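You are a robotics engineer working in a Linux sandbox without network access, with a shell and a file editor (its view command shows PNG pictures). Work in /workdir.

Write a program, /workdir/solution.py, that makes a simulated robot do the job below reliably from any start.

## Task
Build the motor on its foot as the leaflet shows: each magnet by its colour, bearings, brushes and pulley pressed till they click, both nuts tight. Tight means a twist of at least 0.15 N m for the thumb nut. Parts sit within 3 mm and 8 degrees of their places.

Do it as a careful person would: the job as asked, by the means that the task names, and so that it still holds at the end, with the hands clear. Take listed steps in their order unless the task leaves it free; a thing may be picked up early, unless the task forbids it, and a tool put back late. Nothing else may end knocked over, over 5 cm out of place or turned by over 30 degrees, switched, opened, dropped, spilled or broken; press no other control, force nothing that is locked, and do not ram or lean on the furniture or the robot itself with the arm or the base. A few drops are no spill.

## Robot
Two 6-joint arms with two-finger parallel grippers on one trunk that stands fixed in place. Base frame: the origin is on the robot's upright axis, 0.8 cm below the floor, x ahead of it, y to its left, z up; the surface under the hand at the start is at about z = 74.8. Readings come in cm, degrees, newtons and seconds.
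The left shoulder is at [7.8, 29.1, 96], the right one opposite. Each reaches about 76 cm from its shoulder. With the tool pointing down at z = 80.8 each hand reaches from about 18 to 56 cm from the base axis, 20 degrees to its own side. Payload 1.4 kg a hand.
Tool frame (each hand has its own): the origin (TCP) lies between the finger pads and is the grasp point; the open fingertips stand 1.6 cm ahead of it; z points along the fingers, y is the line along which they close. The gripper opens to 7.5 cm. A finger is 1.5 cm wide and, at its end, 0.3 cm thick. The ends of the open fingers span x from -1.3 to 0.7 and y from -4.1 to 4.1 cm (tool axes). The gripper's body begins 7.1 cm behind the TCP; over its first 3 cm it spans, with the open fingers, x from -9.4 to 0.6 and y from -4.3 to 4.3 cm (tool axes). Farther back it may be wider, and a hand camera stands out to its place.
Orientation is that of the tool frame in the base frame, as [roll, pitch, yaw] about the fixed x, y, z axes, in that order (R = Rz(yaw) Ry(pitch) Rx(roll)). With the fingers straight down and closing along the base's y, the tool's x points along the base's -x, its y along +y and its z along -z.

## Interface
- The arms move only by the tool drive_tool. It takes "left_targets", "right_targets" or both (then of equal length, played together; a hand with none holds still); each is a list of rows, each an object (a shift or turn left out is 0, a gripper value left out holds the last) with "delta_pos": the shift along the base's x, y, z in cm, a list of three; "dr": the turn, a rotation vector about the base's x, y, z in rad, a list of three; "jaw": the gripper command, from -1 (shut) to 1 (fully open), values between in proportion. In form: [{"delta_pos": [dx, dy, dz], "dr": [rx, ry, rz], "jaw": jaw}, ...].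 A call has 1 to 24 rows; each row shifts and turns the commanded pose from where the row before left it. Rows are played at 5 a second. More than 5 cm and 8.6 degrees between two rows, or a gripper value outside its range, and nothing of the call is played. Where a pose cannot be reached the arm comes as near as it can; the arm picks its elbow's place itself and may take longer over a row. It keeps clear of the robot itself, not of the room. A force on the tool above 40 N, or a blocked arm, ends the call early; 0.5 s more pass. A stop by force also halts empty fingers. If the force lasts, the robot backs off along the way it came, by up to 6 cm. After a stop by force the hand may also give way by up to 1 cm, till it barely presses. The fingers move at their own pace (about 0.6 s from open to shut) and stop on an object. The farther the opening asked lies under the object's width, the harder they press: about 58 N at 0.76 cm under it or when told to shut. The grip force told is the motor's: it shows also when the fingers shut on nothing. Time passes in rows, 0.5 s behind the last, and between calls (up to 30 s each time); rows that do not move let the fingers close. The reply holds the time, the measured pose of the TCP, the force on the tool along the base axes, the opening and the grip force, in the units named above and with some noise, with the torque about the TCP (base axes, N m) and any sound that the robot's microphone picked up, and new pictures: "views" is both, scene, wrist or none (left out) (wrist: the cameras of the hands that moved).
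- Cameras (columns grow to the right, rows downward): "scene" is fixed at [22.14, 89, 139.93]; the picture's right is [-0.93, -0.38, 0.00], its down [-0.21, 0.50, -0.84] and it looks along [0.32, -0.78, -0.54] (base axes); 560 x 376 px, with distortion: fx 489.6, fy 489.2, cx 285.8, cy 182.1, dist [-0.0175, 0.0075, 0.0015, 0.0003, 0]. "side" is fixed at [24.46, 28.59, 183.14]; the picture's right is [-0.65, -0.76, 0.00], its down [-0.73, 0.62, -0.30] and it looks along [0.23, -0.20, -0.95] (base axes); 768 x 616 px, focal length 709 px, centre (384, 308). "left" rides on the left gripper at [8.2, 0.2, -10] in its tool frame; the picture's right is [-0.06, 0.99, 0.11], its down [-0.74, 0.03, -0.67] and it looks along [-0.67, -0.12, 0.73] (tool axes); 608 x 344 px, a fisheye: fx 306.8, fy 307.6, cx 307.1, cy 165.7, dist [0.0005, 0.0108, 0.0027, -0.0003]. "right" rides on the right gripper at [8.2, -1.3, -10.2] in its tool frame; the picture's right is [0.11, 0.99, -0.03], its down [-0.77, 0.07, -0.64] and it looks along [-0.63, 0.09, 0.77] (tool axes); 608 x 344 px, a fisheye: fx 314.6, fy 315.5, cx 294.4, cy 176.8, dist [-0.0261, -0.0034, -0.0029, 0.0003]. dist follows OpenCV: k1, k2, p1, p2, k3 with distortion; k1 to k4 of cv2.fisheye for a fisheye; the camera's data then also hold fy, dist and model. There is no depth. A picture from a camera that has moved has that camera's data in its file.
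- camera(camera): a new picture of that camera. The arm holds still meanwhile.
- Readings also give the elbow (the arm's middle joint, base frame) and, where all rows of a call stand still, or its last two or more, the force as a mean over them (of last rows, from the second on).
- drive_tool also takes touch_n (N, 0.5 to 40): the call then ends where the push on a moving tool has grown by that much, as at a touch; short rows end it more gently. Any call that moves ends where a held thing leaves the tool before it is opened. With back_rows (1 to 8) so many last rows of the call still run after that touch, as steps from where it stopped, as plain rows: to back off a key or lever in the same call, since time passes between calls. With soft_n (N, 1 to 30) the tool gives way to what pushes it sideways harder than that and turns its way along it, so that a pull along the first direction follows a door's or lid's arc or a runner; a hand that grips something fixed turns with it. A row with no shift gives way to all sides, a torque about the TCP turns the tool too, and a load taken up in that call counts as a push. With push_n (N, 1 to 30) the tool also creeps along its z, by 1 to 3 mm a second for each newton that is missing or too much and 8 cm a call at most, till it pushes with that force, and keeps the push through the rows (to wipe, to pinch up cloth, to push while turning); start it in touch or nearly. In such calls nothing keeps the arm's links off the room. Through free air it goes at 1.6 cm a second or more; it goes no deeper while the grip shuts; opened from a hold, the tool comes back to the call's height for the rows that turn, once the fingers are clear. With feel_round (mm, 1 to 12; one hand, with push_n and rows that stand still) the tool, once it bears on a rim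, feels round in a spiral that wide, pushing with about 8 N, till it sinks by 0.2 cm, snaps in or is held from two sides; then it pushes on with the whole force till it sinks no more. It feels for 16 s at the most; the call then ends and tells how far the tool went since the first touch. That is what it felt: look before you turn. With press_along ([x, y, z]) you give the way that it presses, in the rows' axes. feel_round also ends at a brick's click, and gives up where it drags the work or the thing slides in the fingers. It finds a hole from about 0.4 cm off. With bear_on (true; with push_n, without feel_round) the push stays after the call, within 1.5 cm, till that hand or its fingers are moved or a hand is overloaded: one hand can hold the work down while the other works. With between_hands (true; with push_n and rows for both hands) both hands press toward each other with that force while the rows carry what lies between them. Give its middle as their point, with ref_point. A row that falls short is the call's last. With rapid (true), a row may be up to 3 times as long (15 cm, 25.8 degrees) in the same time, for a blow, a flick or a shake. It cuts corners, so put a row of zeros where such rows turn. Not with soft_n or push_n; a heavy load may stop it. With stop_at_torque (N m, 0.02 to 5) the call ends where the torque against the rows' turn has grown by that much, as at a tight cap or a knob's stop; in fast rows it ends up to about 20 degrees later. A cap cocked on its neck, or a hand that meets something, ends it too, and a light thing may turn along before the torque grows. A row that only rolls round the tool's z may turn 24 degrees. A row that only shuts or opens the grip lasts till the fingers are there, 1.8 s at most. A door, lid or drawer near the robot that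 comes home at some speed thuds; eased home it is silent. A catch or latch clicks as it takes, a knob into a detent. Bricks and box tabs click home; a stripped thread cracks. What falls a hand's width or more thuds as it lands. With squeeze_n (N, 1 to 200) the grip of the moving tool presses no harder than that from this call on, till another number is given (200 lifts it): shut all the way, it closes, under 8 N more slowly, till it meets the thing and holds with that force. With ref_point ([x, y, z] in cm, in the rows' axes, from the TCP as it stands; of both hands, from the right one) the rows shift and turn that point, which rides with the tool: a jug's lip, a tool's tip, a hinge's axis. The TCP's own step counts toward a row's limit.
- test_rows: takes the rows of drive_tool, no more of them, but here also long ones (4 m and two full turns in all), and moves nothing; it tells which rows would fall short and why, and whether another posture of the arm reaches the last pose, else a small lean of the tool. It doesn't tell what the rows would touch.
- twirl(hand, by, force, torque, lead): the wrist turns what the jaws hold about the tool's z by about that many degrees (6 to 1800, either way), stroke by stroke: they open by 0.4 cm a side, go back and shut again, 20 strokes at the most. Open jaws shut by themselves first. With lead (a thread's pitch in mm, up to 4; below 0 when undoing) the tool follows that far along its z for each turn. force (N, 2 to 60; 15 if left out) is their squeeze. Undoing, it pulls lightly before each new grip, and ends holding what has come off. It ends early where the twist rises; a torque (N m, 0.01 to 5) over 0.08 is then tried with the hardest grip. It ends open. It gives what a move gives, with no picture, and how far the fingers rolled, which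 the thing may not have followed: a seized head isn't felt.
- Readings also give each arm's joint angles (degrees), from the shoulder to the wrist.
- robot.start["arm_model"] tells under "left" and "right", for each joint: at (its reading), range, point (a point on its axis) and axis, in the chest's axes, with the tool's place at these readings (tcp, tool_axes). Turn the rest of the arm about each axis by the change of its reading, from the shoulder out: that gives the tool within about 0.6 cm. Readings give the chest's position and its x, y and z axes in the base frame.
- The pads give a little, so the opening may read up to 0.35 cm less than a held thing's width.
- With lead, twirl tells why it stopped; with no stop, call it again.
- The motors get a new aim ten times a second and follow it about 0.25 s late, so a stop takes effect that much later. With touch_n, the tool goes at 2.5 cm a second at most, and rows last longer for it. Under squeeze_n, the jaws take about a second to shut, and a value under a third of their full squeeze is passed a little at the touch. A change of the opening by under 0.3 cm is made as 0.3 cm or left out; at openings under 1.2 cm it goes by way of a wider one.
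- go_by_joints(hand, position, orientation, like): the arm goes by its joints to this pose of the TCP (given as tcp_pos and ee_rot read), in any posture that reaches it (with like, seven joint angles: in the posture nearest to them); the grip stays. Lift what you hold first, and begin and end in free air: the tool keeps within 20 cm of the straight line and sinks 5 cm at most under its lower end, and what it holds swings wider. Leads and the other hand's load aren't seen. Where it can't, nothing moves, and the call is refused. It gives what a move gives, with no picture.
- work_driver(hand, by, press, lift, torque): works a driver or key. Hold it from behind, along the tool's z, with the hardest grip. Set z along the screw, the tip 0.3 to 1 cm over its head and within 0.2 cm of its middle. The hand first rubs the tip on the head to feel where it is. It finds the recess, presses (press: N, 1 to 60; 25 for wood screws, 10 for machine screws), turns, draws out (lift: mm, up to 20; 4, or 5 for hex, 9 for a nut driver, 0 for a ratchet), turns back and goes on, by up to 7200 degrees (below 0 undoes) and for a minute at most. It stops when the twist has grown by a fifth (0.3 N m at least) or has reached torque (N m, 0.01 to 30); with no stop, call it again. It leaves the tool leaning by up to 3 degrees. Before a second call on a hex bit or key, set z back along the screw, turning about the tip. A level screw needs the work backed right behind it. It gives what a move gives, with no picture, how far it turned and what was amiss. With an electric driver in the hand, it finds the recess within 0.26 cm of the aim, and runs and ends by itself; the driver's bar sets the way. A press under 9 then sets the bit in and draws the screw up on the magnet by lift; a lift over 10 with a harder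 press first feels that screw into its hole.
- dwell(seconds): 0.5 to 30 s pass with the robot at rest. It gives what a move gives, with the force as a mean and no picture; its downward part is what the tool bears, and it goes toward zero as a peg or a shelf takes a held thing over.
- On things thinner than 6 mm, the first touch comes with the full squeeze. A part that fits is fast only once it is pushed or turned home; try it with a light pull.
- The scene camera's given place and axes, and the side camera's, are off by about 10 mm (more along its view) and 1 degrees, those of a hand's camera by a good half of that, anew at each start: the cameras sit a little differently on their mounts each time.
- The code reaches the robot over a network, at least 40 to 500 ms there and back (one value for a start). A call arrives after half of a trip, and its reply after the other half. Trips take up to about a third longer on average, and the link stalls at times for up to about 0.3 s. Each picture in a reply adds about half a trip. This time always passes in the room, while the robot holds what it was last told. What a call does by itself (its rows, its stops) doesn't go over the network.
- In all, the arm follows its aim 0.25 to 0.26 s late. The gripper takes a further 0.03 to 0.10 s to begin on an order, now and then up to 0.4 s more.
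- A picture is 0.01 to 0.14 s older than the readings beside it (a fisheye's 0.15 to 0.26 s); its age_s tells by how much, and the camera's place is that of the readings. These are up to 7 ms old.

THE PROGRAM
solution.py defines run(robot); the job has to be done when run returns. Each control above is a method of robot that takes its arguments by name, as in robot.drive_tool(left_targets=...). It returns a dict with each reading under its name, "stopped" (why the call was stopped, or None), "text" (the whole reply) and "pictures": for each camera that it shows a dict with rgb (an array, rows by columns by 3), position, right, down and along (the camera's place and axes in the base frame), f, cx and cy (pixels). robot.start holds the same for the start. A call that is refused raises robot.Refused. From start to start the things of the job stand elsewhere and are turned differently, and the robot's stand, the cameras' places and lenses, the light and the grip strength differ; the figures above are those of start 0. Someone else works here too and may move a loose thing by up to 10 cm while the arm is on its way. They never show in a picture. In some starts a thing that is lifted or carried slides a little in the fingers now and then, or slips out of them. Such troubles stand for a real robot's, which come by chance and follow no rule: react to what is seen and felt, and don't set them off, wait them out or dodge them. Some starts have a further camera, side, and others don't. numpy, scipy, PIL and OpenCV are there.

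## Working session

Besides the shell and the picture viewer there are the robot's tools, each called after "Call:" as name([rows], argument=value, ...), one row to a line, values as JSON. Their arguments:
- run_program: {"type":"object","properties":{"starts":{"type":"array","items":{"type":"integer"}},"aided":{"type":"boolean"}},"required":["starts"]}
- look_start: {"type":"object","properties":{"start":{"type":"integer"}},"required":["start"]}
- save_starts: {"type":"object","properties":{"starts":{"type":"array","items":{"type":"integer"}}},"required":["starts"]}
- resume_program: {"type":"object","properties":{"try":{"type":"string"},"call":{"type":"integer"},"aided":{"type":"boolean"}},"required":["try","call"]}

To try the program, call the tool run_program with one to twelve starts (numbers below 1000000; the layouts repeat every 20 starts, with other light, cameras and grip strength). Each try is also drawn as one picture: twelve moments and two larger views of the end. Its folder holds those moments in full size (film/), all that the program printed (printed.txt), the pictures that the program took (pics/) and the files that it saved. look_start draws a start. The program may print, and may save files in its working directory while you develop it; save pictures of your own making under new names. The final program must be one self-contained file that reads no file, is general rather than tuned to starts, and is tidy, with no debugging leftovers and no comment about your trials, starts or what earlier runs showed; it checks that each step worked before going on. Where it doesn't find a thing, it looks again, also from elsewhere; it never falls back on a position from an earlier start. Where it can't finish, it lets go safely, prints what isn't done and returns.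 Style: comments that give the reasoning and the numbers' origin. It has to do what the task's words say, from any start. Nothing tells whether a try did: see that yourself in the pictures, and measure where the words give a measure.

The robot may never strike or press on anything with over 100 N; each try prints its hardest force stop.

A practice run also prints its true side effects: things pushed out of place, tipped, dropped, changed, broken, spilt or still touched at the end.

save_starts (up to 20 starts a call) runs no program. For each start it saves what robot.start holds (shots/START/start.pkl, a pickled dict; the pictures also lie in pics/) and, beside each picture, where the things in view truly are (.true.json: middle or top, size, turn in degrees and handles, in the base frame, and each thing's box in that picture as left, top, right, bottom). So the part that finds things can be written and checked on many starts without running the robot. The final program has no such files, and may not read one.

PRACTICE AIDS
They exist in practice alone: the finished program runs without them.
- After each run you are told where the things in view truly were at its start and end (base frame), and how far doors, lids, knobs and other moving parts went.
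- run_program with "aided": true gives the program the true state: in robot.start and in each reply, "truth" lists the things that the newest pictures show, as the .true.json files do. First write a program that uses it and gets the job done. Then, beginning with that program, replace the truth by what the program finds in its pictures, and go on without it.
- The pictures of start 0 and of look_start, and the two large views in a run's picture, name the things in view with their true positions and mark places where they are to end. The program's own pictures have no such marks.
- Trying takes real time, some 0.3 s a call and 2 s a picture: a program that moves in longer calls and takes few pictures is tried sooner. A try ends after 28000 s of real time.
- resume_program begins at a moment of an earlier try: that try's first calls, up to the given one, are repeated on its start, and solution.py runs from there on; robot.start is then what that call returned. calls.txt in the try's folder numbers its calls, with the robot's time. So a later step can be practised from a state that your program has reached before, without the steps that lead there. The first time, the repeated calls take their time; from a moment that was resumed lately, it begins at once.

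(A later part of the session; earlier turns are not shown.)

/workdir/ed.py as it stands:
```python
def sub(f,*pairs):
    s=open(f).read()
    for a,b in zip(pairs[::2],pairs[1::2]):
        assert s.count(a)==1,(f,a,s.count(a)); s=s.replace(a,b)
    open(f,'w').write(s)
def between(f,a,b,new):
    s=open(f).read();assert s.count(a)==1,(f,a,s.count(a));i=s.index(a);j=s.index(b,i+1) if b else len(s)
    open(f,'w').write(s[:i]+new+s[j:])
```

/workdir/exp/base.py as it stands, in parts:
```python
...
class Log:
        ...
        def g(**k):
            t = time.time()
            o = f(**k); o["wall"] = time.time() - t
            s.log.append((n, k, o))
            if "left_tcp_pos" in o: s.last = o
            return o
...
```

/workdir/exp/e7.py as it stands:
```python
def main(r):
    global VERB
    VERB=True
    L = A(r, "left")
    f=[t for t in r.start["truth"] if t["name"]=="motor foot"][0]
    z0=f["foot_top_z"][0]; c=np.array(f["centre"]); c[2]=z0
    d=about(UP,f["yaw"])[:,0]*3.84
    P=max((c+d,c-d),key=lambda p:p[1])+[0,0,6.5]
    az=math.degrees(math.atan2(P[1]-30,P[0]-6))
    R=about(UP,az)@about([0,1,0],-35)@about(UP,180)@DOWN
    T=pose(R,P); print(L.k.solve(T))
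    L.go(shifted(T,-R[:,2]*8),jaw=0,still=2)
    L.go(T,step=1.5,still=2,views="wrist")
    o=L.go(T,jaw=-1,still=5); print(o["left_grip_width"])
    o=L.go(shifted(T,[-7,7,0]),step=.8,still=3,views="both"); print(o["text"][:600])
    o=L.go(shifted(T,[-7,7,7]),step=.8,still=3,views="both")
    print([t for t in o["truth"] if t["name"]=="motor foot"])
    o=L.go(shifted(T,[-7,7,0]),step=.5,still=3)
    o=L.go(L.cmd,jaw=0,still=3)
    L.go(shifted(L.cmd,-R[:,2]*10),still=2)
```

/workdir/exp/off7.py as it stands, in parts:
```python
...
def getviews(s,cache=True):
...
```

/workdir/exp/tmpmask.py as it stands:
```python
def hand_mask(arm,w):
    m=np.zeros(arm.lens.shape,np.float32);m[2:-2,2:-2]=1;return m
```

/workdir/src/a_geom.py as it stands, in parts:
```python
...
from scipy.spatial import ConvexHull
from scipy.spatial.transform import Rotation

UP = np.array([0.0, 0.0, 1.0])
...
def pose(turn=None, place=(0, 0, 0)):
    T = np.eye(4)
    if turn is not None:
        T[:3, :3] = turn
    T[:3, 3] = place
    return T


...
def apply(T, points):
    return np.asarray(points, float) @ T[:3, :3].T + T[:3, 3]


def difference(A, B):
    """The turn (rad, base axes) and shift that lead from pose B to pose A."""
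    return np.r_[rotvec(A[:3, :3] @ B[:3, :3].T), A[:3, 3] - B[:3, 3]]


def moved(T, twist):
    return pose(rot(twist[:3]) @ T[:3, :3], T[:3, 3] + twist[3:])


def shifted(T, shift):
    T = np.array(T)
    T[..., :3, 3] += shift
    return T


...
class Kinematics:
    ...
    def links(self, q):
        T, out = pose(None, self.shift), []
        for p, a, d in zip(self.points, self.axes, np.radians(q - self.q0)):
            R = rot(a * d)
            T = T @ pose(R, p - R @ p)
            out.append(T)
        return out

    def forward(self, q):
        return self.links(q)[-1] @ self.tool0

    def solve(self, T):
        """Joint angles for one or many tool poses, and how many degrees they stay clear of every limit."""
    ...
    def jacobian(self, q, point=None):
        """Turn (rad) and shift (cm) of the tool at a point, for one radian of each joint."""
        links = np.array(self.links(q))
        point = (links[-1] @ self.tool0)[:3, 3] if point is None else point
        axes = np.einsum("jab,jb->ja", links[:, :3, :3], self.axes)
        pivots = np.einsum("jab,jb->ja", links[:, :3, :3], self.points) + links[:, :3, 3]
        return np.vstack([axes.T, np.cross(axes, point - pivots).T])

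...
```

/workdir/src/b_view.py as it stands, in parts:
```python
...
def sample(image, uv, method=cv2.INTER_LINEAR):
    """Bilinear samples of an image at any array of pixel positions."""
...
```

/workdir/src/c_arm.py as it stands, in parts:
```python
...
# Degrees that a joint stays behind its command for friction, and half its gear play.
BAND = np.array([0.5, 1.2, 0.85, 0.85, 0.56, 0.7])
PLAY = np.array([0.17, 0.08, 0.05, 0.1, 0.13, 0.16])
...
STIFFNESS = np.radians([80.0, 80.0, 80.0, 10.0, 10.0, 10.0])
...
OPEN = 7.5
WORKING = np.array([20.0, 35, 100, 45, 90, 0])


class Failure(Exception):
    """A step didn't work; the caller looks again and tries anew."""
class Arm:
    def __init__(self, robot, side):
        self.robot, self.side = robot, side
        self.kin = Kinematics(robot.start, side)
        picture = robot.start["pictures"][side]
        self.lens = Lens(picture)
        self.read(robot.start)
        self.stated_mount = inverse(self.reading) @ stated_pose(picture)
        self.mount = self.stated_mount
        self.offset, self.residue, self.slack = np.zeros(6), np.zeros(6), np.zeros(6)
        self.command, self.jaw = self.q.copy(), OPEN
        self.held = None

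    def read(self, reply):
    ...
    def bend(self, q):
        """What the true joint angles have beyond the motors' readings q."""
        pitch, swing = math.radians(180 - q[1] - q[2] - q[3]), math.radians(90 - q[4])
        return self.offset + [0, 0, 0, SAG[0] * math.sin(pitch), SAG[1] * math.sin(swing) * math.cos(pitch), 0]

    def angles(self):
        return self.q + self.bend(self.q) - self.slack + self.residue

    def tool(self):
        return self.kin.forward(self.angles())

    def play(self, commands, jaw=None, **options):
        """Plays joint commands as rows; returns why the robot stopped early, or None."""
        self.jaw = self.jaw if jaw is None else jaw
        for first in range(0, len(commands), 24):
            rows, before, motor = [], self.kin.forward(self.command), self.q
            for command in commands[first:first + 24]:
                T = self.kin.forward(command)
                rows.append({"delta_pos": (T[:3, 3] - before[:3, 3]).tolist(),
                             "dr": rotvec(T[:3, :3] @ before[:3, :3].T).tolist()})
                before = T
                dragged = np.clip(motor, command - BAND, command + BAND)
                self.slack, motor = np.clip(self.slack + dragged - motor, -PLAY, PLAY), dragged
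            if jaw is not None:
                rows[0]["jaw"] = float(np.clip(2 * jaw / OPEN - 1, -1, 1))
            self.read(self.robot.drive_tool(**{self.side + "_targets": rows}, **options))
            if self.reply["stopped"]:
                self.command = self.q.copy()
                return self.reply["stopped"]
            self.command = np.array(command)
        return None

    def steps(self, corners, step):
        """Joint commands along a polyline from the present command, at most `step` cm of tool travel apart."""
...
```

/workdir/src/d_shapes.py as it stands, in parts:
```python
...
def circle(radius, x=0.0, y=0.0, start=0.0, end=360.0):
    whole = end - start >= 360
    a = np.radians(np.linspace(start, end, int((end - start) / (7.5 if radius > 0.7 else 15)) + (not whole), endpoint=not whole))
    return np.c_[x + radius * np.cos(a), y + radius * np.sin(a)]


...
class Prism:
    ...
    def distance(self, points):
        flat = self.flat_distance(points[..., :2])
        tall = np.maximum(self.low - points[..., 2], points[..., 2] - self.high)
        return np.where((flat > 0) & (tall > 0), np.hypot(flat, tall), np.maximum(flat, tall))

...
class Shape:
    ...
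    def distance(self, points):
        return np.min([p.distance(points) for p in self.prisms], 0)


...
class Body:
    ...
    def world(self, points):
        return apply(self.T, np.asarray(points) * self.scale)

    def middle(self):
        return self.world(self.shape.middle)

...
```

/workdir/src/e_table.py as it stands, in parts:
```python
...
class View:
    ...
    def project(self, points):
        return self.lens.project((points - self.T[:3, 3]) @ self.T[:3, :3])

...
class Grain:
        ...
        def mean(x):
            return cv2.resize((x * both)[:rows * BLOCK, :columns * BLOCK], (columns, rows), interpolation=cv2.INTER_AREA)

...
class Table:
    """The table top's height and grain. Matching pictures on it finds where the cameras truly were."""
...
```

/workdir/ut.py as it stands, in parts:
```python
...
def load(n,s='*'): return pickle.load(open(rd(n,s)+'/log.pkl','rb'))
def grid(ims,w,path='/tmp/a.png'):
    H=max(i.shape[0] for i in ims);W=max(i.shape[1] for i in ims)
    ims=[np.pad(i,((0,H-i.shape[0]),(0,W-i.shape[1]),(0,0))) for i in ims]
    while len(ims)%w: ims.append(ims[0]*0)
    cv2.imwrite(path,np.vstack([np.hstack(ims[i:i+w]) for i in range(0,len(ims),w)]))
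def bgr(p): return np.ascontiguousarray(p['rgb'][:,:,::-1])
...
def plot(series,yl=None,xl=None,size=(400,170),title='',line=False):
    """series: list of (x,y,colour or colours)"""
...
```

Call:
run_program(starts=[0], aided=true)

```text
start 0: the program ran to its end; ended at 26 s after 9 calls; force stops 0; side effects: none; picture: runs/009_start0/film.png
truly, at the start (base frame, cm): motor foot middle [56.0, 5.6, 79.5], turned -121.0 degrees; copper armature middle [43.8, -2.1, 80.2], turned 1.0 degrees; brass spacer middle [51.8, -12.3, 75.2], turned -32.0 degrees; steel motor can middle [57.6, 37.4, 77.9], turned -99.0 degrees; end shield middle [34.4, 6.6, 75.5], turned -11.0 degrees; cooling fan middle [68.2, 47.6, 75.8], turned 114.0 degrees; ball bearing middle [47.2, -9.5, 75.2], turned -47.0 degrees; red magnet middle [37.0, 17.5, 77.0], turned -90.0 degrees; blue magnet middle [66.6, 17.4, 75.6], turned 10.0 degrees; ball bearing middle [47.1, -19.1, 75.2], turned -102.0 degrees; yellow carbon brush middle [67.9, -7.0, 75.2], turned 21.0 degrees; yellow carbon brush middle [59.2, -24.3, 75.2], turned 62.0 degrees; thumb nut middle [52.2, -20.5, 75.5], turned -167.0 degrees; thumb nut middle [41.8, -18.5, 75.5], turned 65.0 degrees; black pulley middle [30.8, 21.4, 75.5], turned -92.0 degrees; parts block middle [59.7, -11.5, 76.0], turned -87.0 degrees
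truly, at the end (base frame, cm): motor foot middle [56.0, 5.6, 79.5], turned -121.0 degrees; copper armature middle [43.8, -2.1, 80.2], turned 1.0 degrees; brass spacer middle [51.8, -12.3, 75.2], turned -32.0 degrees; steel motor can middle [57.6, 37.4, 77.9], turned -99.0 degrees; end shield middle [34.4, 6.6, 75.5], turned -11.0 degrees; cooling fan middle [68.2, 47.6, 75.8], turned 114.0 degrees; ball bearing middle [47.2, -9.5, 75.2], turned -47.0 degrees; red magnet middle [37.0, 17.5, 77.0], turned -90.0 degrees; blue magnet middle [66.6, 17.4, 75.6], turned 10.0 degrees; ball bearing middle [47.1, -19.1, 75.2], turned -102.0 degrees; yellow carbon brush middle [67.9, -7.0, 75.2], turned 21.0 degrees; yellow carbon brush middle [59.2, -24.3, 75.2], turned 62.0 degrees; thumb nut middle [52.2, -20.5, 75.5], turned -167.0 degrees; thumb nut middle [41.8, -18.5, 75.5], turned 65.0 degrees; black pulley middle [30.8, 21.4, 75.5], turned -92.0 degrees; parts block middle [59.7, -11.5, 76.0], turned -87.0 degrees
(array([ 22.072,  42.867, 102.878,  -0.745,  89.983, 179.975]), np.float64(-61.97522759270123))
l t5.2 w0.4 [53.73 10.62 87.85] err [-7.89  1.64  4.84] [ 17.   -4.7 -52.5] F [0.4, 0.0, 3.0] dq [ -9.37 -11.82  -1.88  24.68 -16.65 -63.07] None
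l t7.6 w1.8 [57.98  8.89 81.3 ] err [-8.55  2.34  3.9 ] [ 16.4  -3.  -52.8] F [-6.6, 2.9, 1.4] dq [ -9.1  -12.94   4.38  21.18 -16.66 -62.81] None
l t9.9 w0.8 [57.98  8.89 81.3 ] err [-8.49  2.33  3.94] [ 16.5  -3.1 -52.8] F [-7.0, 1.5, 1.9] dq [ -9.09 -12.95   4.35  21.06 -16.6  -62.84] None
0.0
l t13.9 w2.2 [50.98 15.89 81.3 ] err [-8.11  1.74  3.15] [ 15.9  -1.5 -51.6] F [6.0, -1.8, -1.4] dq [-11.02 -11.52  -1.63  29.05 -15.53 -64.41] None
clock: 13.9
left_tcp_pos: [42.87, 17.63, 84.45]
left_ee_rot: [-167.6, -23.9, -80.2]
left_contact_force: [6.0, -1.8, -1.4]
left_mean force: [6.38, -1.59, -1.7]
left_wrist_torque: [0.08, 0.13, 0.14]
left_grip_width: 0.0
left_grip_force: 44.4
left_joint angles: [4.6, 18.2, 0.0, 126.7, 16.2, 70.7, 110.2]
left_elbow: [16.19, 29.18, 121.1]
right_tcp_pos: [30.01, -14.09, 99.52]
right_ee_rot: [179.2, -0.5, -179.2]
right_contact_force: [0.6, -0.2, 0.5]
right_mean force: [0.26, -0.03, -0.29]
right_wrist_torque: [0.03, -0.01, -0.02]
right_grip_width: 7.5
right_grip_force: 0.0
right_joint angles: [28.9, 1
l t17.3 w2.0 [50.98 15.89 88.3 ] err [-8.35  1.77  2.52] [ 16.1  -1.9 -51.6] F [0.6, -1.4, -4.6] dq [-11.05  -8.41  -3.58  27.53 -15.56 -64.48] None
[{'name': 'motor foot', 'centre': [56.0, 5.6, 79.5], 'size': [12.2, 8.3, 9.4], 'yaw': -121.0, 'tilt': 0, 'foot_top_z': [74.8, 84.2]}]
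l t21.7 w1.6 [50.98 15.89 81.3 ] err [-7.55  1.66  4.71] [ 16.9  -4.  -51.4] F [0.3, 0.1, 3.9] dq [-10.97 -13.81  -1.87  29.07 -15.55 -64.46] None
l t23.5 w0.7 [50.98 15.89 81.3 ] err [-7.57  1.62  4.69] [ 16.8  -3.9 -51.4] F [-1.7, -0.1, 2.9] dq [-10.92 -13.76  -1.91  29.14 -15.56 -64.44] None
l t25.4 w0.9 [45.66 18.05 89.49] err [-7.6   1.52  3.94] [ 16.9  -3.6 -51.2] F [3.4, -1.4, -1.2] dq [-13.01  -9.05  -8.04  31.79 -15.79 -66.59] None
```

```bash
cd /workdir && sed -i 's/@about(UP,180)@DOWN/@DOWN/; s/print(o\["text"\]\[:600\])/pass/' exp/e7.py && cat src/a_geom.py src/b_view.py src/c_arm.py exp/base.py exp/e7.py > solution.py
```

```text
(no output)
```

Call:
run_program(starts=[0], aided=true)

```text
start 0: the program ran to its end; ended at 24 s after 8 calls; force stops 0; side effects: none; picture: runs/010_start0/film.png
truly, at the start (base frame, cm): motor foot middle [56.0, 5.6, 79.5], turned -121.0 degrees; copper armature middle [43.8, -2.1, 80.2], turned 1.0 degrees; brass spacer middle [51.8, -12.3, 75.2], turned -32.0 degrees; steel motor can middle [57.6, 37.4, 77.9], turned -99.0 degrees; end shield middle [34.4, 6.6, 75.5], turned -11.0 degrees; cooling fan middle [68.2, 47.6, 75.8], turned 114.0 degrees; ball bearing middle [47.2, -9.5, 75.2], turned -47.0 degrees; red magnet middle [37.0, 17.5, 77.0], turned -90.0 degrees; blue magnet middle [66.6, 17.4, 75.6], turned 10.0 degrees; ball bearing middle [47.1, -19.1, 75.2], turned -102.0 degrees; yellow carbon brush middle [67.9, -7.0, 75.2], turned 21.0 degrees; yellow carbon brush middle [59.2, -24.3, 75.2], turned 62.0 degrees; thumb nut middle [52.2, -20.5, 75.5], turned -167.0 degrees; thumb nut middle [41.8, -18.5, 75.5], turned 65.0 degrees; black pulley middle [30.8, 21.4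, 75.5], turned -92.0 degrees; parts block middle [59.7, -11.5, 76.0], turned -87.0 degrees
truly, at the end (base frame, cm): motor foot middle [46.7, 13.3, 79.5], turned -126.0 degrees; copper armature middle [43.8, -2.1, 80.2], turned 1.0 degrees; brass spacer middle [51.8, -12.3, 75.2], turned -32.0 degrees; steel motor can middle [57.6, 37.4, 77.9], turned -99.0 degrees; end shield middle [34.4, 6.6, 75.5], turned -11.0 degrees; cooling fan middle [68.2, 47.6, 75.8], turned 114.0 degrees; ball bearing middle [47.2, -9.5, 75.2], turned -47.0 degrees; red magnet middle [37.0, 17.5, 77.0], turned -90.0 degrees; blue magnet middle [66.6, 17.4, 75.6], turned 10.0 degrees; ball bearing middle [47.1, -19.1, 75.2], turned -102.0 degrees; yellow carbon brush middle [67.9, -7.0, 75.2], turned 21.0 degrees; yellow carbon brush middle [59.2, -24.3, 75.2], turned 62.0 degrees; thumb nut middle [52.2, -20.5, 75.5], turned -167.0 degrees; thumb nut middle [41.8, -18.5, 75.5], turned 65.0 degrees; black pulley middle [30.8, 21.4, 75.5], turned -92.0 degrees; parts block middle [59.7, -11.5, 76.0], turned -87.0 degrees
(array([22.085, 50.694, 74.469, 19.837, 89.99 , -0.015]), np.float64(35.36761653011027))
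l t3.2 w1.2 [53.73 10.62 87.85] err [-0.9   0.17  0.17] [0.6 0.8 0.9] F [-8.9, 2.7, 0.1] dq [ 0.43 -1.32  1.33  1.    0.93  0.94] None
l t5.5 w1.5 [57.98  8.89 81.3 ] err [-0.77  0.1   0.56] [0.5 1.  0.7] F [-12.0, 3.6, 0.5] dq [ 0.33 -1.41  0.79  1.73  0.62  0.77] None
l t8.1 w1.6 [57.98  8.89 81.3 ] err [-0.59  0.14  0.72] [0.8 0.6 0.3] F [-11.6, 4.7, 1.9] dq [ 0.31 -1.42  0.55  1.67  0.77  0.26] None
0.44
l t12.1 w3.8 [50.98 15.89 81.3 ] err [ 1.97 -1.9   0.92] [-1.8 -4.7 -1.3] F [9.9, -6.9, -0.8] dq [ 1.36  1.07 -1.69 -4.39 -0.2   0.26] None
l t15.5 w3.3 [50.98 15.89 88.3 ] err [-2.96  0.94 -5.35] [ 3.6  8.1 -0.3] F [-1.0, -0.3, -14.0] dq [ 0.35  4.61  3.04  1.21  0.95 -0.55] None
[{'name': 'motor foot', 'centre': [46.1, 13.5, 80.4], 'size': [12.2, 8.3, 9.4], 'yaw': -126.0, 'tilt': 5, 'foot_top_z': [75.1, 85.6]}]
l t19.9 w3.1 [50.98 15.89 81.3 ] err [-2.31  0.71  0.68] [ 2.7  5.2 -0.4] F [-3.6, 1.3, 13.1] dq [ 0.37 -2.18 -0.71  8.64  0.9  -0.57] None
l t21.7 w0.8 [50.98 15.89 81.3 ] err [ 0.14 -0.11  1.12] [ 0.7 -0.8 -0.4] F [0.0, -0.3, 3.8] dq [ 0.39 -1.35 -0.54  1.32  0.75 -0.54] None
l t23.6 w0.9 [45.66 18.05 89.49] err [ 0.52 -0.27  0.17] [ 0.4 -0.9  0. ] F [6.1, -2.9, -0.5] dq [ 0.48  0.52 -0.74 -0.55  0.83  0.04] None
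```

```bash
cd /workdir
export OMP_NUM_THREADS=1; python3 - <<'EOF'
from ed import *
between('src/a_geom.py','    def links(self, q):','    def forward','''    def links(self, q):
        """How each link has moved from the posture q0, for one or many sets of joint angles."""
        screws = np.zeros((6, 4, 4))
        screws[:, :3, :3] = np.cross(np.eye(3), self.axes[:, None])
        screws[:, :3, 3] = np.cross(self.points, self.axes)
        angle = np.radians(q - self.q0)[..., None, None]
        turns = np.eye(4) + np.sin(angle) * screws + (1 - np.cos(angle)) * (screws @ screws)
        return list(itertools.accumulate(np.moveaxis(turns, -3, 0), np.matmul, initial=pose(None, self.shift)))[1:]

''')
EOF
cat > exp/t1.py <<'EOF'
exec(open('/workdir/exp/meas.py').read().split("if __name__=='__main__':\n    ims")[0])
V,tb,arms=getviews(17)
k=arms[0].kin;print(k.points,k.axes,k.tool0,k.wrist,sep='\n');print(k.forward(arms[0].q)-arms[0].reading,k.shift)
t=time.time()
for i in range(100):k.forward(arms[0].q)
print((time.time()-t)/100)
vs=[v for v in V if v.tag=='other']
grid([(255*(v.rgb[::-1,::-1,::-1]/255.)**.6).astype(np.uint8) for v in vs[::2]+vs[5:6]],2)
EOF
python3 exp/t1.py
```

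```text
[[  6.     30.01   91.91 ]
 [  8.001  30.002  96.   ]
 [  8.005  30.007 122.401]
 [ 32.5    30.008 128.395]
 [ 36.45   30.01  120.994]
 [ 32.499  30.007 117.465]]
[[ 0.  0. -1.]
 [ 0.  1. -0.]
 [ 0.  1.  0.]
 [ 0.  1.  0.]
 [ 1. -0. -0.]
 [-0.  0.  1.]]
[[ -1.      0.      0.     28.101]
 [  0.      1.     -0.     30.009]
 [ -0.     -0.     -1.    104.363]
 [  0.      0.      0.      1.   ]]
[ -4.398  -0.002 -16.632]
[[ 0.    -0.     0.     1.115]
 [-0.     0.    -0.    -0.401]
 [-0.    -0.     0.     0.1  ]
 [ 0.     0.     0.     0.   ]] [ 1.114 -0.401  0.101]
5.410671234130859e-05
```

View /tmp/a.png

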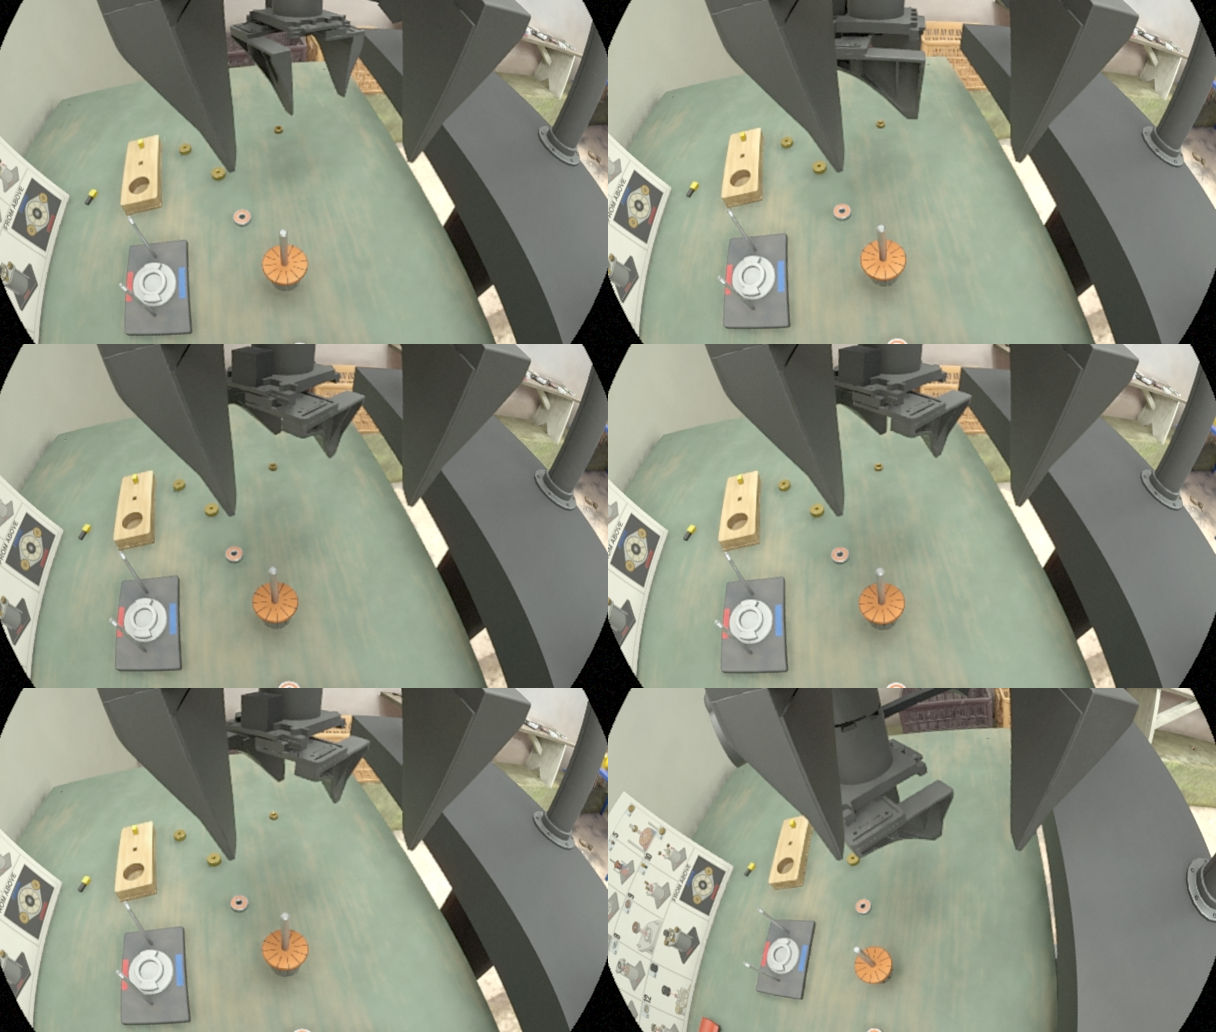

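```bash
cd /workdir && export OMP_NUM_THREADS=1; cat > exp/t2.py <<'EOF'
exec(open('/workdir/exp/off7.py').read().split("def getviews")[0])
ims=[]
for run,s in ((7,17),(8,5)):
    L=load(run,s)
    class R: start=L[0][2]
    a=Arm(R,'left');cT=a.reading;X=[]
    for _,k,o in L[1:]:
        rows=k.get('left_targets',[])
        for row in rows: cT=moved(cT,np.r_[row.get('dr',[0,0,0]),row.get('delta_pos',[0,0,0])])
        if not rows: continue
        a.read(o);c=a.kin.solve(cT)[0]
        tau=a.kin.jacobian(a.q).T@np.r_[a.torque,a.force/100]
        X.append([c-a.q,-tau/STIFFNESS])
    X=np.array(X);D=X[:,0]-X[:,1];print(len(X),D.mean(0),D.std(0),np.diff(D,axis=0).std(0)/1.41)
    ims+=[plot([(X[:,0,j],X[:,1,j],'b')],yl=(-2.5,2.5),xl=(-2.5,2.5),size=(200,200)) for j in range(6)]
    ims+=[plot([(np.arange(len(X)),D[:,j],'r')],yl=(-1.5,1.5),size=(200,200)) for j in range(6)]
grid(ims,6);print(o['text'][-700:]);print(o.keys())
EOF
python3 exp/t2.py
```

```text
221 [  1.487   6.386  -8.932   3.078   2.977 -16.888] [ 2.901 11.737 20.267 15.634  7.555 35.795] [ 1.288  4.704  8.236  8.227  3.325 10.277]
170 [ 0.282 -0.051  1.03  -2.023  1.074  0.107] [0.169 0.499 0.789 3.02  0.506 0.382] [0.154 0.332 0.385 2.158 0.452 0.309]
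eft_ee_rot: [179.4, 9.0, -179.7]
left_contact_force: [3.0, -2.1, 2.9]
left_wrist_torque: [0.0, 0.12, -0.1]
left_grip_width: 7.5
left_grip_force: 0.0
left_joint angles: [44.3, 36.4, 0.0, 78.3, 59.3, 96.8, 44.3]
left_elbow: [18.58, 17.69, 117.21]
right_tcp_pos: [29.1, -46.14, 97.85]
right_ee_rot: [-179.8, -0.2, 144.3]
right_contact_force: [1.8, -0.6, 2.9]
right_wrist_torque: [0.0, 0.04, -0.06]
right_grip_width: 7.5
right_grip_force: 0.1
right_joint angles: [-35.0, 11.9, 0.0, 91.8, 76.5, 90.2, 0.7]
right_elbow: [12.11, -34.31, 121.78]
left joints allow a turn about the tool's z of: [170.0, -70.0]
chest position: [-0.0, 0.01, 95.98]
chest axes: [[1.0, 0.0, 0.0], [0.0, 1.0, 0.0], [0.0, 0.0, 1.0]]
dict_keys(['stopped', 'text', 'clock', 'left_tcp_pos', 'left_ee_rot', 'left_contact_force', 'left_wrist_torque', 'left_grip_width', 'left_grip_force', 'left_joint angles', 'left_elbow', 'right_tcp_pos', 'right_ee_rot', 'right_contact_force', 'right_wrist_torque', 'right_grip_width', 'right_grip_force', 'right_joint angles', 'right_elbow', "left joints allow a turn about the tool's z of", 'chest position', 'chest axes', 'truth', 'pictures', 'wall'])
```

View /tmp/a.png

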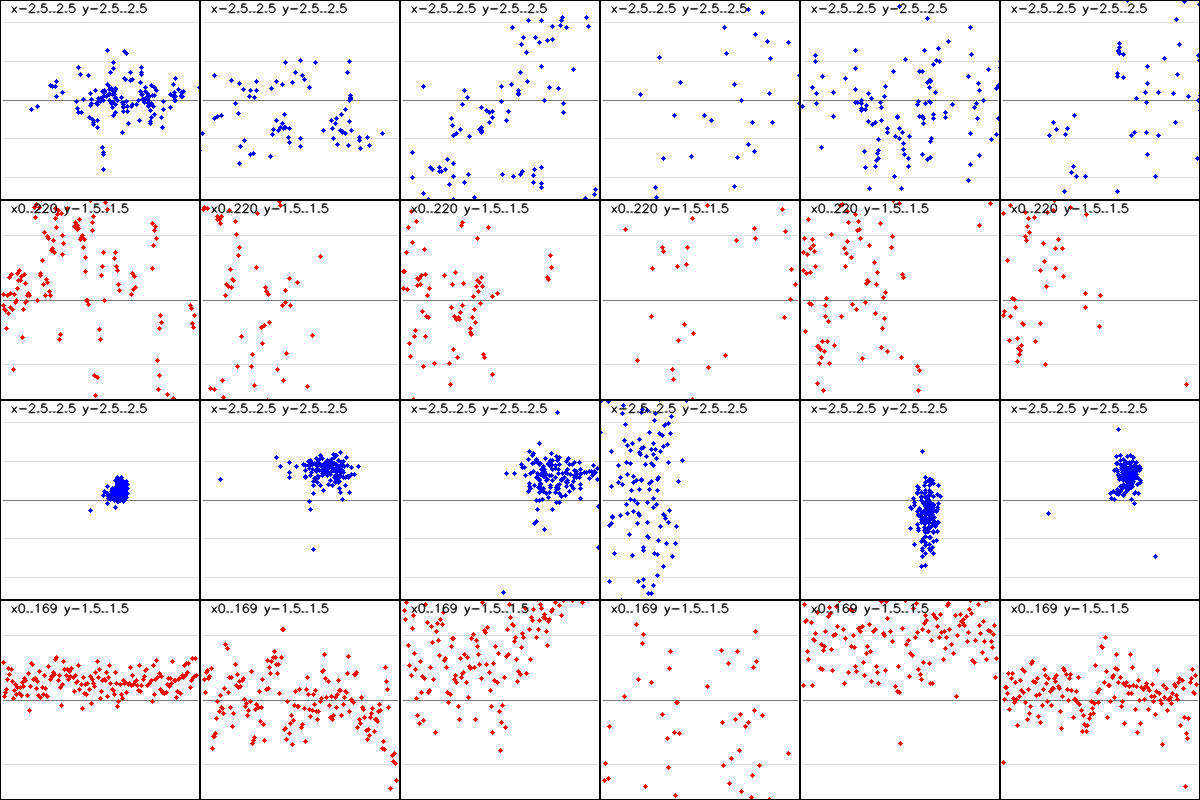

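```bash
cd /workdir && export OMP_NUM_THREADS=1; python3 - <<'EOF'
from ed import *
sub('src/c_arm.py','''        self.command, self.jaw = self.q.copy(), OPEN
        self.held = None
''','''        self.command, self.band, self.way = self.q.copy(), BAND.copy(), np.zeros(6)
        self.other = self.held = self.hold = None
''','0.85, 0.85, 0.56, 0.7]','0.85, 0.85, 0.7, 0.75]',
'''        self.jaw = self.jaw if jaw is None else jaw
''','',
'''            if self.reply["stopped"]:
                self.command = self.q.copy()
                return self.reply["stopped"]
''','''            if self.reply["stopped"] or "out of reach" in self.reply["text"]:
                # The robot then goes on from where it has got to.
                self.command = self.q.copy()
                return self.reply["stopped"] or "out of reach"
''')
open('src/c_arm.py','a').write('''
    def follow(self, corners, step=3.0, free=True, **options):
        """Goes through sets of true joint angles; each command leads its joint by the friction band and the play."""
        start, motor, slack, way, lead = self.q, self.q, self.slack, np.zeros(6), []
        for corner in corners:
            goal = corner - self.bend(corner) - self.residue
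            moves = np.abs(goal + slack - motor) > 0.1
            turned = np.where(moves, np.sign(goal + slack - motor), way)
            if (turned != way).any():
                lead.append(motor + turned * self.band)
            way, slack = turned, np.where(moves, turned * PLAY, slack)
            motor = np.where(moves, goal + slack, motor)
            lead.append(motor + way * self.band)
        commands = [self.command] + self.steps(lead, step)
        # The last step is eased out, and the arm rests long enough for a sharp picture.
        ending = [commands[-1] + (commands[-2] - commands[-1]) * share for share in (0.35, 0.08, 0, 0)]
        stopped = self.play(commands[1:-1] + ending, **options)
        if free and not stopped:
            self.learn_lag(np.where(np.abs(self.q - start) > 0.15, way, 0))
        return stopped

    def learn_lag(self, way):
        """A joint that has just moved rests one band behind its command; what differs is load or drift."""
        lag = self.command - self.q
        error = np.where(way != 0, way * self.band, np.clip(lag, -self.band - 0.3, self.band + 0.3)) - lag
        self.band = np.clip(self.band - 0.12 * np.clip(error, -0.5, 0.5) * way * (way == -self.way), 0.5 * BAND, 1.6 * BAND)
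        self.command = self.command + error - 0.5 * np.clip(error, -0.4, 0.4)
        self.way = np.where(way != 0, way, self.way)

    def line(self, T):
        """Joint angles along the straight way from the tool's pose to T."""
        here = self.tool()
        twist = difference(T, here)
        count = int(max(np.linalg.norm(twist[3:]) / 2.0, np.linalg.norm(twist[:3]) / 0.1)) + 1
        corners, margins = self.kin.solve([moved(here, twist * (i + 1) / count) for i in range(count)])
        if margins.min() < 1:
            raise Failure("a straight move leaves the arm's reach")
        return list(corners)

    def grip(self, opening, **options):
        self.play([self.command] * 4, jaw=opening, **options)
''')
open('src/g_room.py','w').write('''

# ---------------------------------------------------------------- keeping clear

def finger_balls():
    """Balls (x, y, z, radius) that fill one finger, its pad at y = 0."""
    balls = []
    for z, radius in ((1.42, .18), (1.0, .2), (0.5, .24), (-0.1, .3), (-0.8, .37), (-1.6, .5), (-2.6, .7), (-4.2, 1.0), (-5.7, 1.25), (-7.0, 1.2)):
        back = np.interp(z, (-3.7, -3.4, -2.2, 1.6), (-9.4, -7.4, -3.8, -0.57))
        count = int((0.66 - back - 2 * radius) / (1.7 * radius)) + 2
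        balls += [[x, radius, z, radius] for x in np.linspace(back + radius, 0.66 - radius, count)]
    return np.array(balls)


def string_of_balls(a, b, radius):
    return np.c_[np.linspace(a, b, int(np.linalg.norm(np.subtract(b, a)) / (1.5 * radius)) + 2)] @ np.eye(3, 4) + [0, 0, 0, radius]


FINGER_BALLS = finger_balls()
PALM_BALLS = np.vstack([string_of_balls([x, -3.3, -8.0], [x, 3.3, -8.0], 1.25) for x in np.linspace(-8.3, -0.5, 5)]
                       + [string_of_balls([-4.4, 0, -11], [-4.4, 0, -17], 3.7)])
SHELF = np.array([[-30.0, -43.0, 60.0], [18.0, 43.0, 90.0]])         # the robot's own stand, in front of its trunk


def placed(T, balls):
    return np.concatenate([balls[:, :3] @ np.swapaxes(T[..., :3, :3], -1, -2) + T[..., None, :3, 3],
                           np.broadcast_to(balls[:, 3:], T.shape[:-2] + (len(balls), 1))], -1)


def hand_balls(arm, width):
    fingers = FINGER_BALLS + [0, width / 2, 0, 0]
    camera = apply(arm.mount, [0, 0, -1.3])
    return np.vstack([fingers, fingers * [1, -1, 1, 1], PALM_BALLS, string_of_balls([0, 0, -12.5], camera, 1.0), [*camera, 1.8]])


def body_balls(body):
    """Points on a body's hull, about a centimetre apart, as balls without size."""
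    corners = body.shape.corners
    corners = corners[np.unique((corners / 0.9).round(), axis=0, return_index=True)[1]]
    return body.world(corners) @ np.eye(3, 4)


def arm_balls(arm, q, width, loaded=True):
    kin, links, hand = arm.kin, arm.kin.links(q), hand_balls(arm, width)
    if loaded and arm.held:
        hand = np.vstack([hand, body_balls(arm.held.at(arm.hold))])
    return np.concatenate([placed(links[5] @ kin.tool0, hand),
                           placed(links[3], string_of_balls(kin.points[3], kin.points[4] + [2.5, 0, 0], 3.8)),
                           placed(links[2], string_of_balls(kin.points[2] + [2, 0, 4], kin.points[3], 4.2))], -2)


class Room:
    """All that the arms have to keep clear of."""
    ARM_GAP = 3.0                      # nearer than this, the robot refuses to bring its arms together

    def __init__(self, table):
        self.table, self.bodies = table, []
        self.open = np.full(MAP_SIZE[::-1], 50, np.float32)     # cm to the nearest unknown thing, for each map cell

    def without(self, *bodies):
        return [body for body in self.bodies if body not in bodies]

    def gaps(self, balls, skip=()):
        """How far each ball is from the table, the robot's stand, the unknown things and the bodies."""
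        points, radii = balls[..., :3].reshape(-1, 3), balls[..., 3].ravel()
        height = points[:, 2] - self.table.z
        # Unknown things count as 25 cm high, and as leaning back a little, as the leaflet does.
        unknown = np.maximum(sample(self.open, (points[:, :2] - MAP_LOW) * GRID) + 0.3 * height, height - 25)
        shelf = np.linalg.norm(points - np.clip(points, *SHELF), axis=1)
        gaps = np.minimum(np.minimum(height, shelf), unknown) - radii
        for body in self.without(*skip):
            offset = points - body.middle()
            near = np.flatnonzero(np.einsum("ij,ij->i", offset, offset) < (body.shape.radius * body.scale + radii + 2.5) ** 2)
            if len(near):
                gaps[near] = np.minimum(gaps[near], body.distance(points[near], 6) - radii[near])
        return gaps.reshape(balls.shape[:-1])

    def arm_gaps(self, arm, balls):
        other = arm_balls(arm.other, arm.other.angles(), arm.other.width)
        other = other[(other[:, 3] > 1.5) | (np.arange(len(other)) % 4 == 0)]
        return (cdist(balls[..., :3].reshape(-1, 3), other[:, :3]) - other[:, 3]).min(1).reshape(balls.shape[:-1]) - balls[..., 3] - self.ARM_GAP

    def route(self, arm, goal, width):
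        """Corners of a short way through free air to the joint angles goal, or None."""
        start, skip = arm.angles(), (arm.held,)
        width = max(width, arm.width)

        def gaps(balls):
            return np.minimum(self.gaps(balls, skip), self.arm_gaps(arm, balls) + 1.5)

        ends = arm_balls(arm, np.array([start, goal]), width)
        end_gaps = gaps(ends)

        def clear(a, b):
            travel = np.linalg.norm(np.diff(arm_balls(arm, np.linspace(a, b, 4), width), axis=0), axis=-1).sum(0).max()
            path = np.linspace(a, b, int(travel / 1.5) + 2)
            for part in (path[2::5], path):
                balls = arm_balls(arm, part, width)
                # 2 cm of room cover the arm's lag; near its ends a way only has to be gaining room.
                need = (end_gaps - 0.2 + 0.15 * np.linalg.norm(balls[:, None] - ends, axis=-1)).min(1)
                if len(part) and (gaps(balls) < np.minimum(need, 2.0)).any():
                    return False
            return True

        if clear(start, goal):
            return [goal]
        rng = np.random.default_rng(0)

        def stations(q):
            T = arm.kin.forward(q)
            lifted, margins = arm.kin.solve([shifted(T, way * far) for way in (UP, -T[:3, 2]) for far in (3, 6, 10, 15)])
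            found = [*lifted[margins > 3], *(q - [0, back, 0, 0, 0, 0] for back in (4, 9, 15, 24))]
            found += [q + (HOME - q) * rng.uniform(0, 1, 6) * [rng.uniform(), 1, 1, 1, 1, 1] for _ in range(14)]
            return [q] + [s for s in found if clear(q, s)]

        def length(*corners):
            return np.linalg.norm(np.diff(corners, axis=0) * [0.8, 0.8, 0.6, 0.35, 0.3, 0.2], axis=1).sum()

        for a, b in sorted(itertools.product(stations(start), stations(goal)), key=lambda pair: length(start, *pair, goal))[1:]:
            if clear(a, b):
                return [q for q in (a, b) if q is not start and q is not goal] + [goal]
        return None
''')
sub('src/c_arm.py','WORKING = np.array([20.0, 35, 100, 45, 90, 0])\n','WORKING = np.array([20.0, 35, 100, 45, 90, 0])\nHOME = np.array([-20.0, 8, 98, 74, 90, 0])\n')
sub('src/a_geom.py','from scipy.spatial.transform','from scipy.spatial.distance import cdist\nfrom scipy.spatial.transform')
EOF
sed -i 's/\[a-f\]_/[a-z]_/' exp/off7.py
cat > exp/t1.py <<'EOF'
exec(open('/workdir/exp/meas.py').read().split("if __name__=='__main__':\n    ims")[0])
L=load(7,7)
class R: start=L[0][2]
arms=[Arm(R,x) for x in('left','right')];arms[0].other,arms[1].other=arms[1],arms[0]
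room=Room(Table(74.))
for i,(_,k,o) in enumerate(L[1:]):
    for a in arms: a.read(o)
    a=arms[0];B=arm_balls(a,a.q,a.width);g=room.arm_gaps(a,B)+3
    if 'out of reach' in o['text'] or g.min()<6: print(i,g.min().round(1),g.argmin(),len(B),[l[:150] for l in o['text'].split('\n') if 'reach' in l])
ims=[]
for s,c in ((0,'scene'),(0,'side'),(3,'scene'),(5,'scene')):
    st=pickle.load(open(f'shots/{s}/start.pkl','rb'));R.start=st;p=st['pictures'][c];im=(255*(bgr(p)/255.)**.5).astype(np.uint8)
    for x in('left','right'):
        a=Arm(R,x);B=arm_balls(a,a.q,7.5)
        for b,uv in zip(B,project(p,B[:,:3])):
            if b[3]>1.3: cv2.circle(im,tuple(uv.astype(int)),int(b[3]*p['f']/((b[:3]-p['position'])@p['along'])),(0,0,255))
    ims.append(im[:400])
grid(ims,2)
EOF
python3 exp/t1.py | head -40
```

```text
49 4.4 92 153 []
50 4.2 92 153 []
51 4.3 147 153 []
52 5.5 38 153 []
53 4.2 147 153 []
54 1.3 147 153 []
55 0.9 38 153 ['left hand out of reach, approached as far as the arm can: row 5 (row 5: the arm would meet the other arm; short by 0.9 cm and 3.0 degrees)']
56 1.1 147 153 []
57 0.6 147 153 ['right hand out of reach, approached as far as the arm can: row 2 (row 2: the arm would meet the other arm; short by 0.0 cm and 3.0 degrees)']
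58 0.6 147 153 ['left hand out of reach, approached as far as the arm can: row 1 (row 1: the arm would meet the other arm; short by 2.0 cm and 6.0 degrees)']
59 0.4 147 153 ['left hand out of reach, approached as far as the arm can: row 1 (row 1: joint 4 at its end (1 is at the shoulder); short by 0.8 cm and 2.0 degrees)']
60 0.2 147 153 ['right hand out of reach, approached as far as the arm can: row 2 (row 2: the arm would meet the other arm; short by 0.0 cm and 7.0 degrees)']
61 0.2 147 153 ['left hand out of reach, approached as far as the arm can: row 1 (row 1: the arm would meet the other arm; short by 2.0 cm and 6.0 degrees)']
62 0.2 147 153 ['left hand out of reach, approached as far as the arm can: row 1 (row 1: joint 4 at its end (1 is at the shoulder); short by 2.0 cm and 6.0 degrees)']
86 33.3 144 153 ['left hand out of reach, approached as far as the arm can: row 3 (row 3: joint 4 at its end (1 is at the shoulder); short by 0.2 cm and 4.0 degrees)']
92 31.4 144 153 ['left hand out of reach, approached as far as the arm can: row 22 (row 22: joint 4 at its end (1 is at the shoulder); short by 0.3 cm and 2.0 degrees)']
93 30.9 144 153 ['left hand out of reach, approached as far as the arm can: row 2 (row 2: joint 4 at its end (1 is at the shoulder); short by 0.3 cm and 4.0 degrees)']
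126 38.8 147 153 ['left hand out of reach, approached as far as the arm can: row 9 (row 9: joint 4 at its end (1 is at the shoulder); short by 0.3 cm and 6.0 degrees)']
127 39.0 147 153 ['left hand out of reach, approached as far as the arm can: row 1 (row 1: joint 4 at its end (1 is at the shoulder); short by 0.3 cm and 5.0 degrees)']
133 49.5 38 153 ['left hand out of reach, approached as far as the arm can: row 6 (row 6: joint 6 at its end (1 is at the shoulder); short by 0.3 cm and 4.0 degrees)']
138 49.5 38 153 ['left hand out of reach, approached as far as the arm can: row 1 (row 1: joint 6 at its end (1 is at the shoulder); short by 0.7 cm and 1.0 degrees)']
165 51.6 38 153 ["left hand out of reach, approached as far as the arm can: row 2 (row 2: the arm would meet the robot's body; short by 2.5 cm and 0.0 degrees)"]
169 39.6 147 153 ['left hand out of reach, approached as far as the arm can: row 13 (row 13: joint 4 at its end (1 is at the shoulder); short by 0.2 cm and 3.0 degrees)']
180 37.6 147 153 ['left hand out of reach, approached as far as the arm can: row 24 (row 24: joint 4 at its end (1 is at the shoulder); short by 0.2 cm and 4.0 degrees)']
181 37.6 147 153 ['left hand out of reach, approached as far as the arm can: row 1 (row 1: joint 4 at its end (1 is at the shoulder); short by 0.2 cm and 4.0 degrees)']
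183 41.1 147 153 ["left hand out of reach, approached as far as the arm can: row 4 (row 4: the arm would meet the robot's body; short by 0.5 cm and 0.0 degrees)"]
184 37.3 147 153 ['left hand out of reach, approached as far as the arm can: row 4 (row 4: joint 4 at its end (1 is at the shoulder); short by 0.3 cm and 0.0 degrees)']
188 53.1 106 153 ["left hand out of reach, approached as far as the arm can: row 2 (row 2: the arm would meet the robot's body; short by 1.1 cm and 0.0 degrees)"]
197 44.6 144 153 ['left hand out of reach, approached as far as the arm can: row 17 (row 17: joint 4 at its end (1 is at the shoulder); short by 0.3 cm and 5.0 degrees)']
198 44.0 144 153 ['left hand out of reach, approached as far as the arm can: row 1 (row 1: joint 4 at its end (1 is at the shoulder); short by 0.2 cm and 3.0 degrees)']
203 46.6 144 153 ['left hand out of reach, approached as far as the arm can: row 10 (row 10: joint 4 at its end (1 is at the shoulder); short by 0.4 cm and 2.0 degrees)']
204 46.6 147 153 ['left hand out of reach, approached as far as the arm can: row 2 (row 2: joint 4 at its end (1 is at the shoulder); short by 0.5 cm and 2.0 degrees)']
208 50.7 144 153 ['left hand out of reach, approached as far as the arm can: row 6 (row 6: joint 4 at its end (1 is at the shoulder); short by 0.4 cm and 1.0 degrees)']
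209 50.9 107 153 ['left hand out of reach, approached as far as the arm can: row 1 (row 1: joint 4 at its end (1 is at the shoulder); short by 0.5 cm and 1.0 degrees)']
233 23.0 58 153 ['right hand out of reach, approached as far as the arm can: row 18 (row 18: joint 6 at its end (1 is at the shoulder); short by 0.4 cm and 6.0 degrees)']
234 23.4 58 153 ['right hand out of reach, approached as far as the arm can: row 1 (row 1: joint 6 at its end (1 is at the shoulder); short by 0.6 cm and 6.0 degrees)']
278 47.1 102 153 ['right hand out of reach, approached as far as the arm can: row 17 (row 17: joint 6 at its end (1 is at the shoulder); short by 0.2 cm and 3.0 degrees)']
```

```bash
cd /workdir && export OMP_NUM_THREADS=1; cat > exp/t2.py <<'EOF'
exec(open('/workdir/exp/meas.py').read().split("if __name__=='__main__':\n    ims")[0])
for s in (7,17):
  L=load(7,s)
  class R: start=L[0][2]
  arms=[Arm(R,x) for x in('left','right')];arms[0].other,arms[1].other=arms[1],arms[0]
  for i,(_,k,o) in enumerate(L[1:]):
    for a in arms:
      a.read(o)
      if a.side+'_targets' not in k: continue
      B=arm_balls(a,a.q,a.width);g=np.linalg.norm(B[:,:3]-np.clip(B[:,:3],*SHELF),axis=1)-B[:,3]
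      if "robot's body" in o['text'] or g.min()<2.5: print(s,i,"robot's body" in o['text'],g.min().round(1),B[g.argmin()].round(1),a.q.round())
EOF
python3 exp/t2.py | head -30
```

```text
7 144 False 1.6 [20.7  8.5 92.1  1.8] [ 50.  -8. 134.  26. 142.  68.]
7 145 False 1.2 [20.7  8.5 91.3  1.8] [ 49.  -6. 133.  26. 142.  69.]
7 146 False 1.2 [21.   8.1 82.5  1.8] [ 49.   9. 143.   1. 142.  69.]
7 147 False 1.4 [21.2  7.9 90.5  1.8] [ 49.  -4. 134.  22. 142.  69.]
7 148 False 1.4 [20.8  8.3 91.6  1.8] [ 50.  -6. 133.  26. 142.  69.]
7 163 False -0.2 [13.2 18.6 90.   0.2] [   6.  -52.  155.   66.   37. -107.]
7 164 False -0.2 [13.1 18.6 90.   0.2] [   6.  -52.  155.   67.   37. -107.]
7 165 True -0.7 [11.9 21.3 89.5  0.7] [   6.  -52.  161.   61.   36. -107.]
7 171 False -0.9 [ 1.3 22.7 90.9  1.8] [ 88. -35. 154.  58. 134.  73.]
7 177 False -0.5 [15.8 19.7 89.8  0.5] [ 64. -12. 139.  59. 124.  95.]
7 183 True -0.5 [16.4 16.1 89.6  0.5] [ 56. -11. 137.  62.  77. -22.]
7 188 True 4.3 [20.8 25.3 93.5  0.2] [ 15. -45. 139.  57.  80.  16.]
7 200 False 2.3 [16.2 23.  92.5  0.2] [ 35. -38. 137.  69. 105.  88.]
7 243 False 0.3 [19.3 -9.4 90.7  1.2] [ 58. -13. 147.   9. 109. -23.]
7 256 False 2.4 [ 20.4 -10.8  92.4   1. ] [ 57.  -4. 128.  49. 121. 117.]
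7 305 False 1.5 [ 21.3 -34.2  84.5   1.8] [ -4.  -5. 157.  -7.  63. -28.]
```

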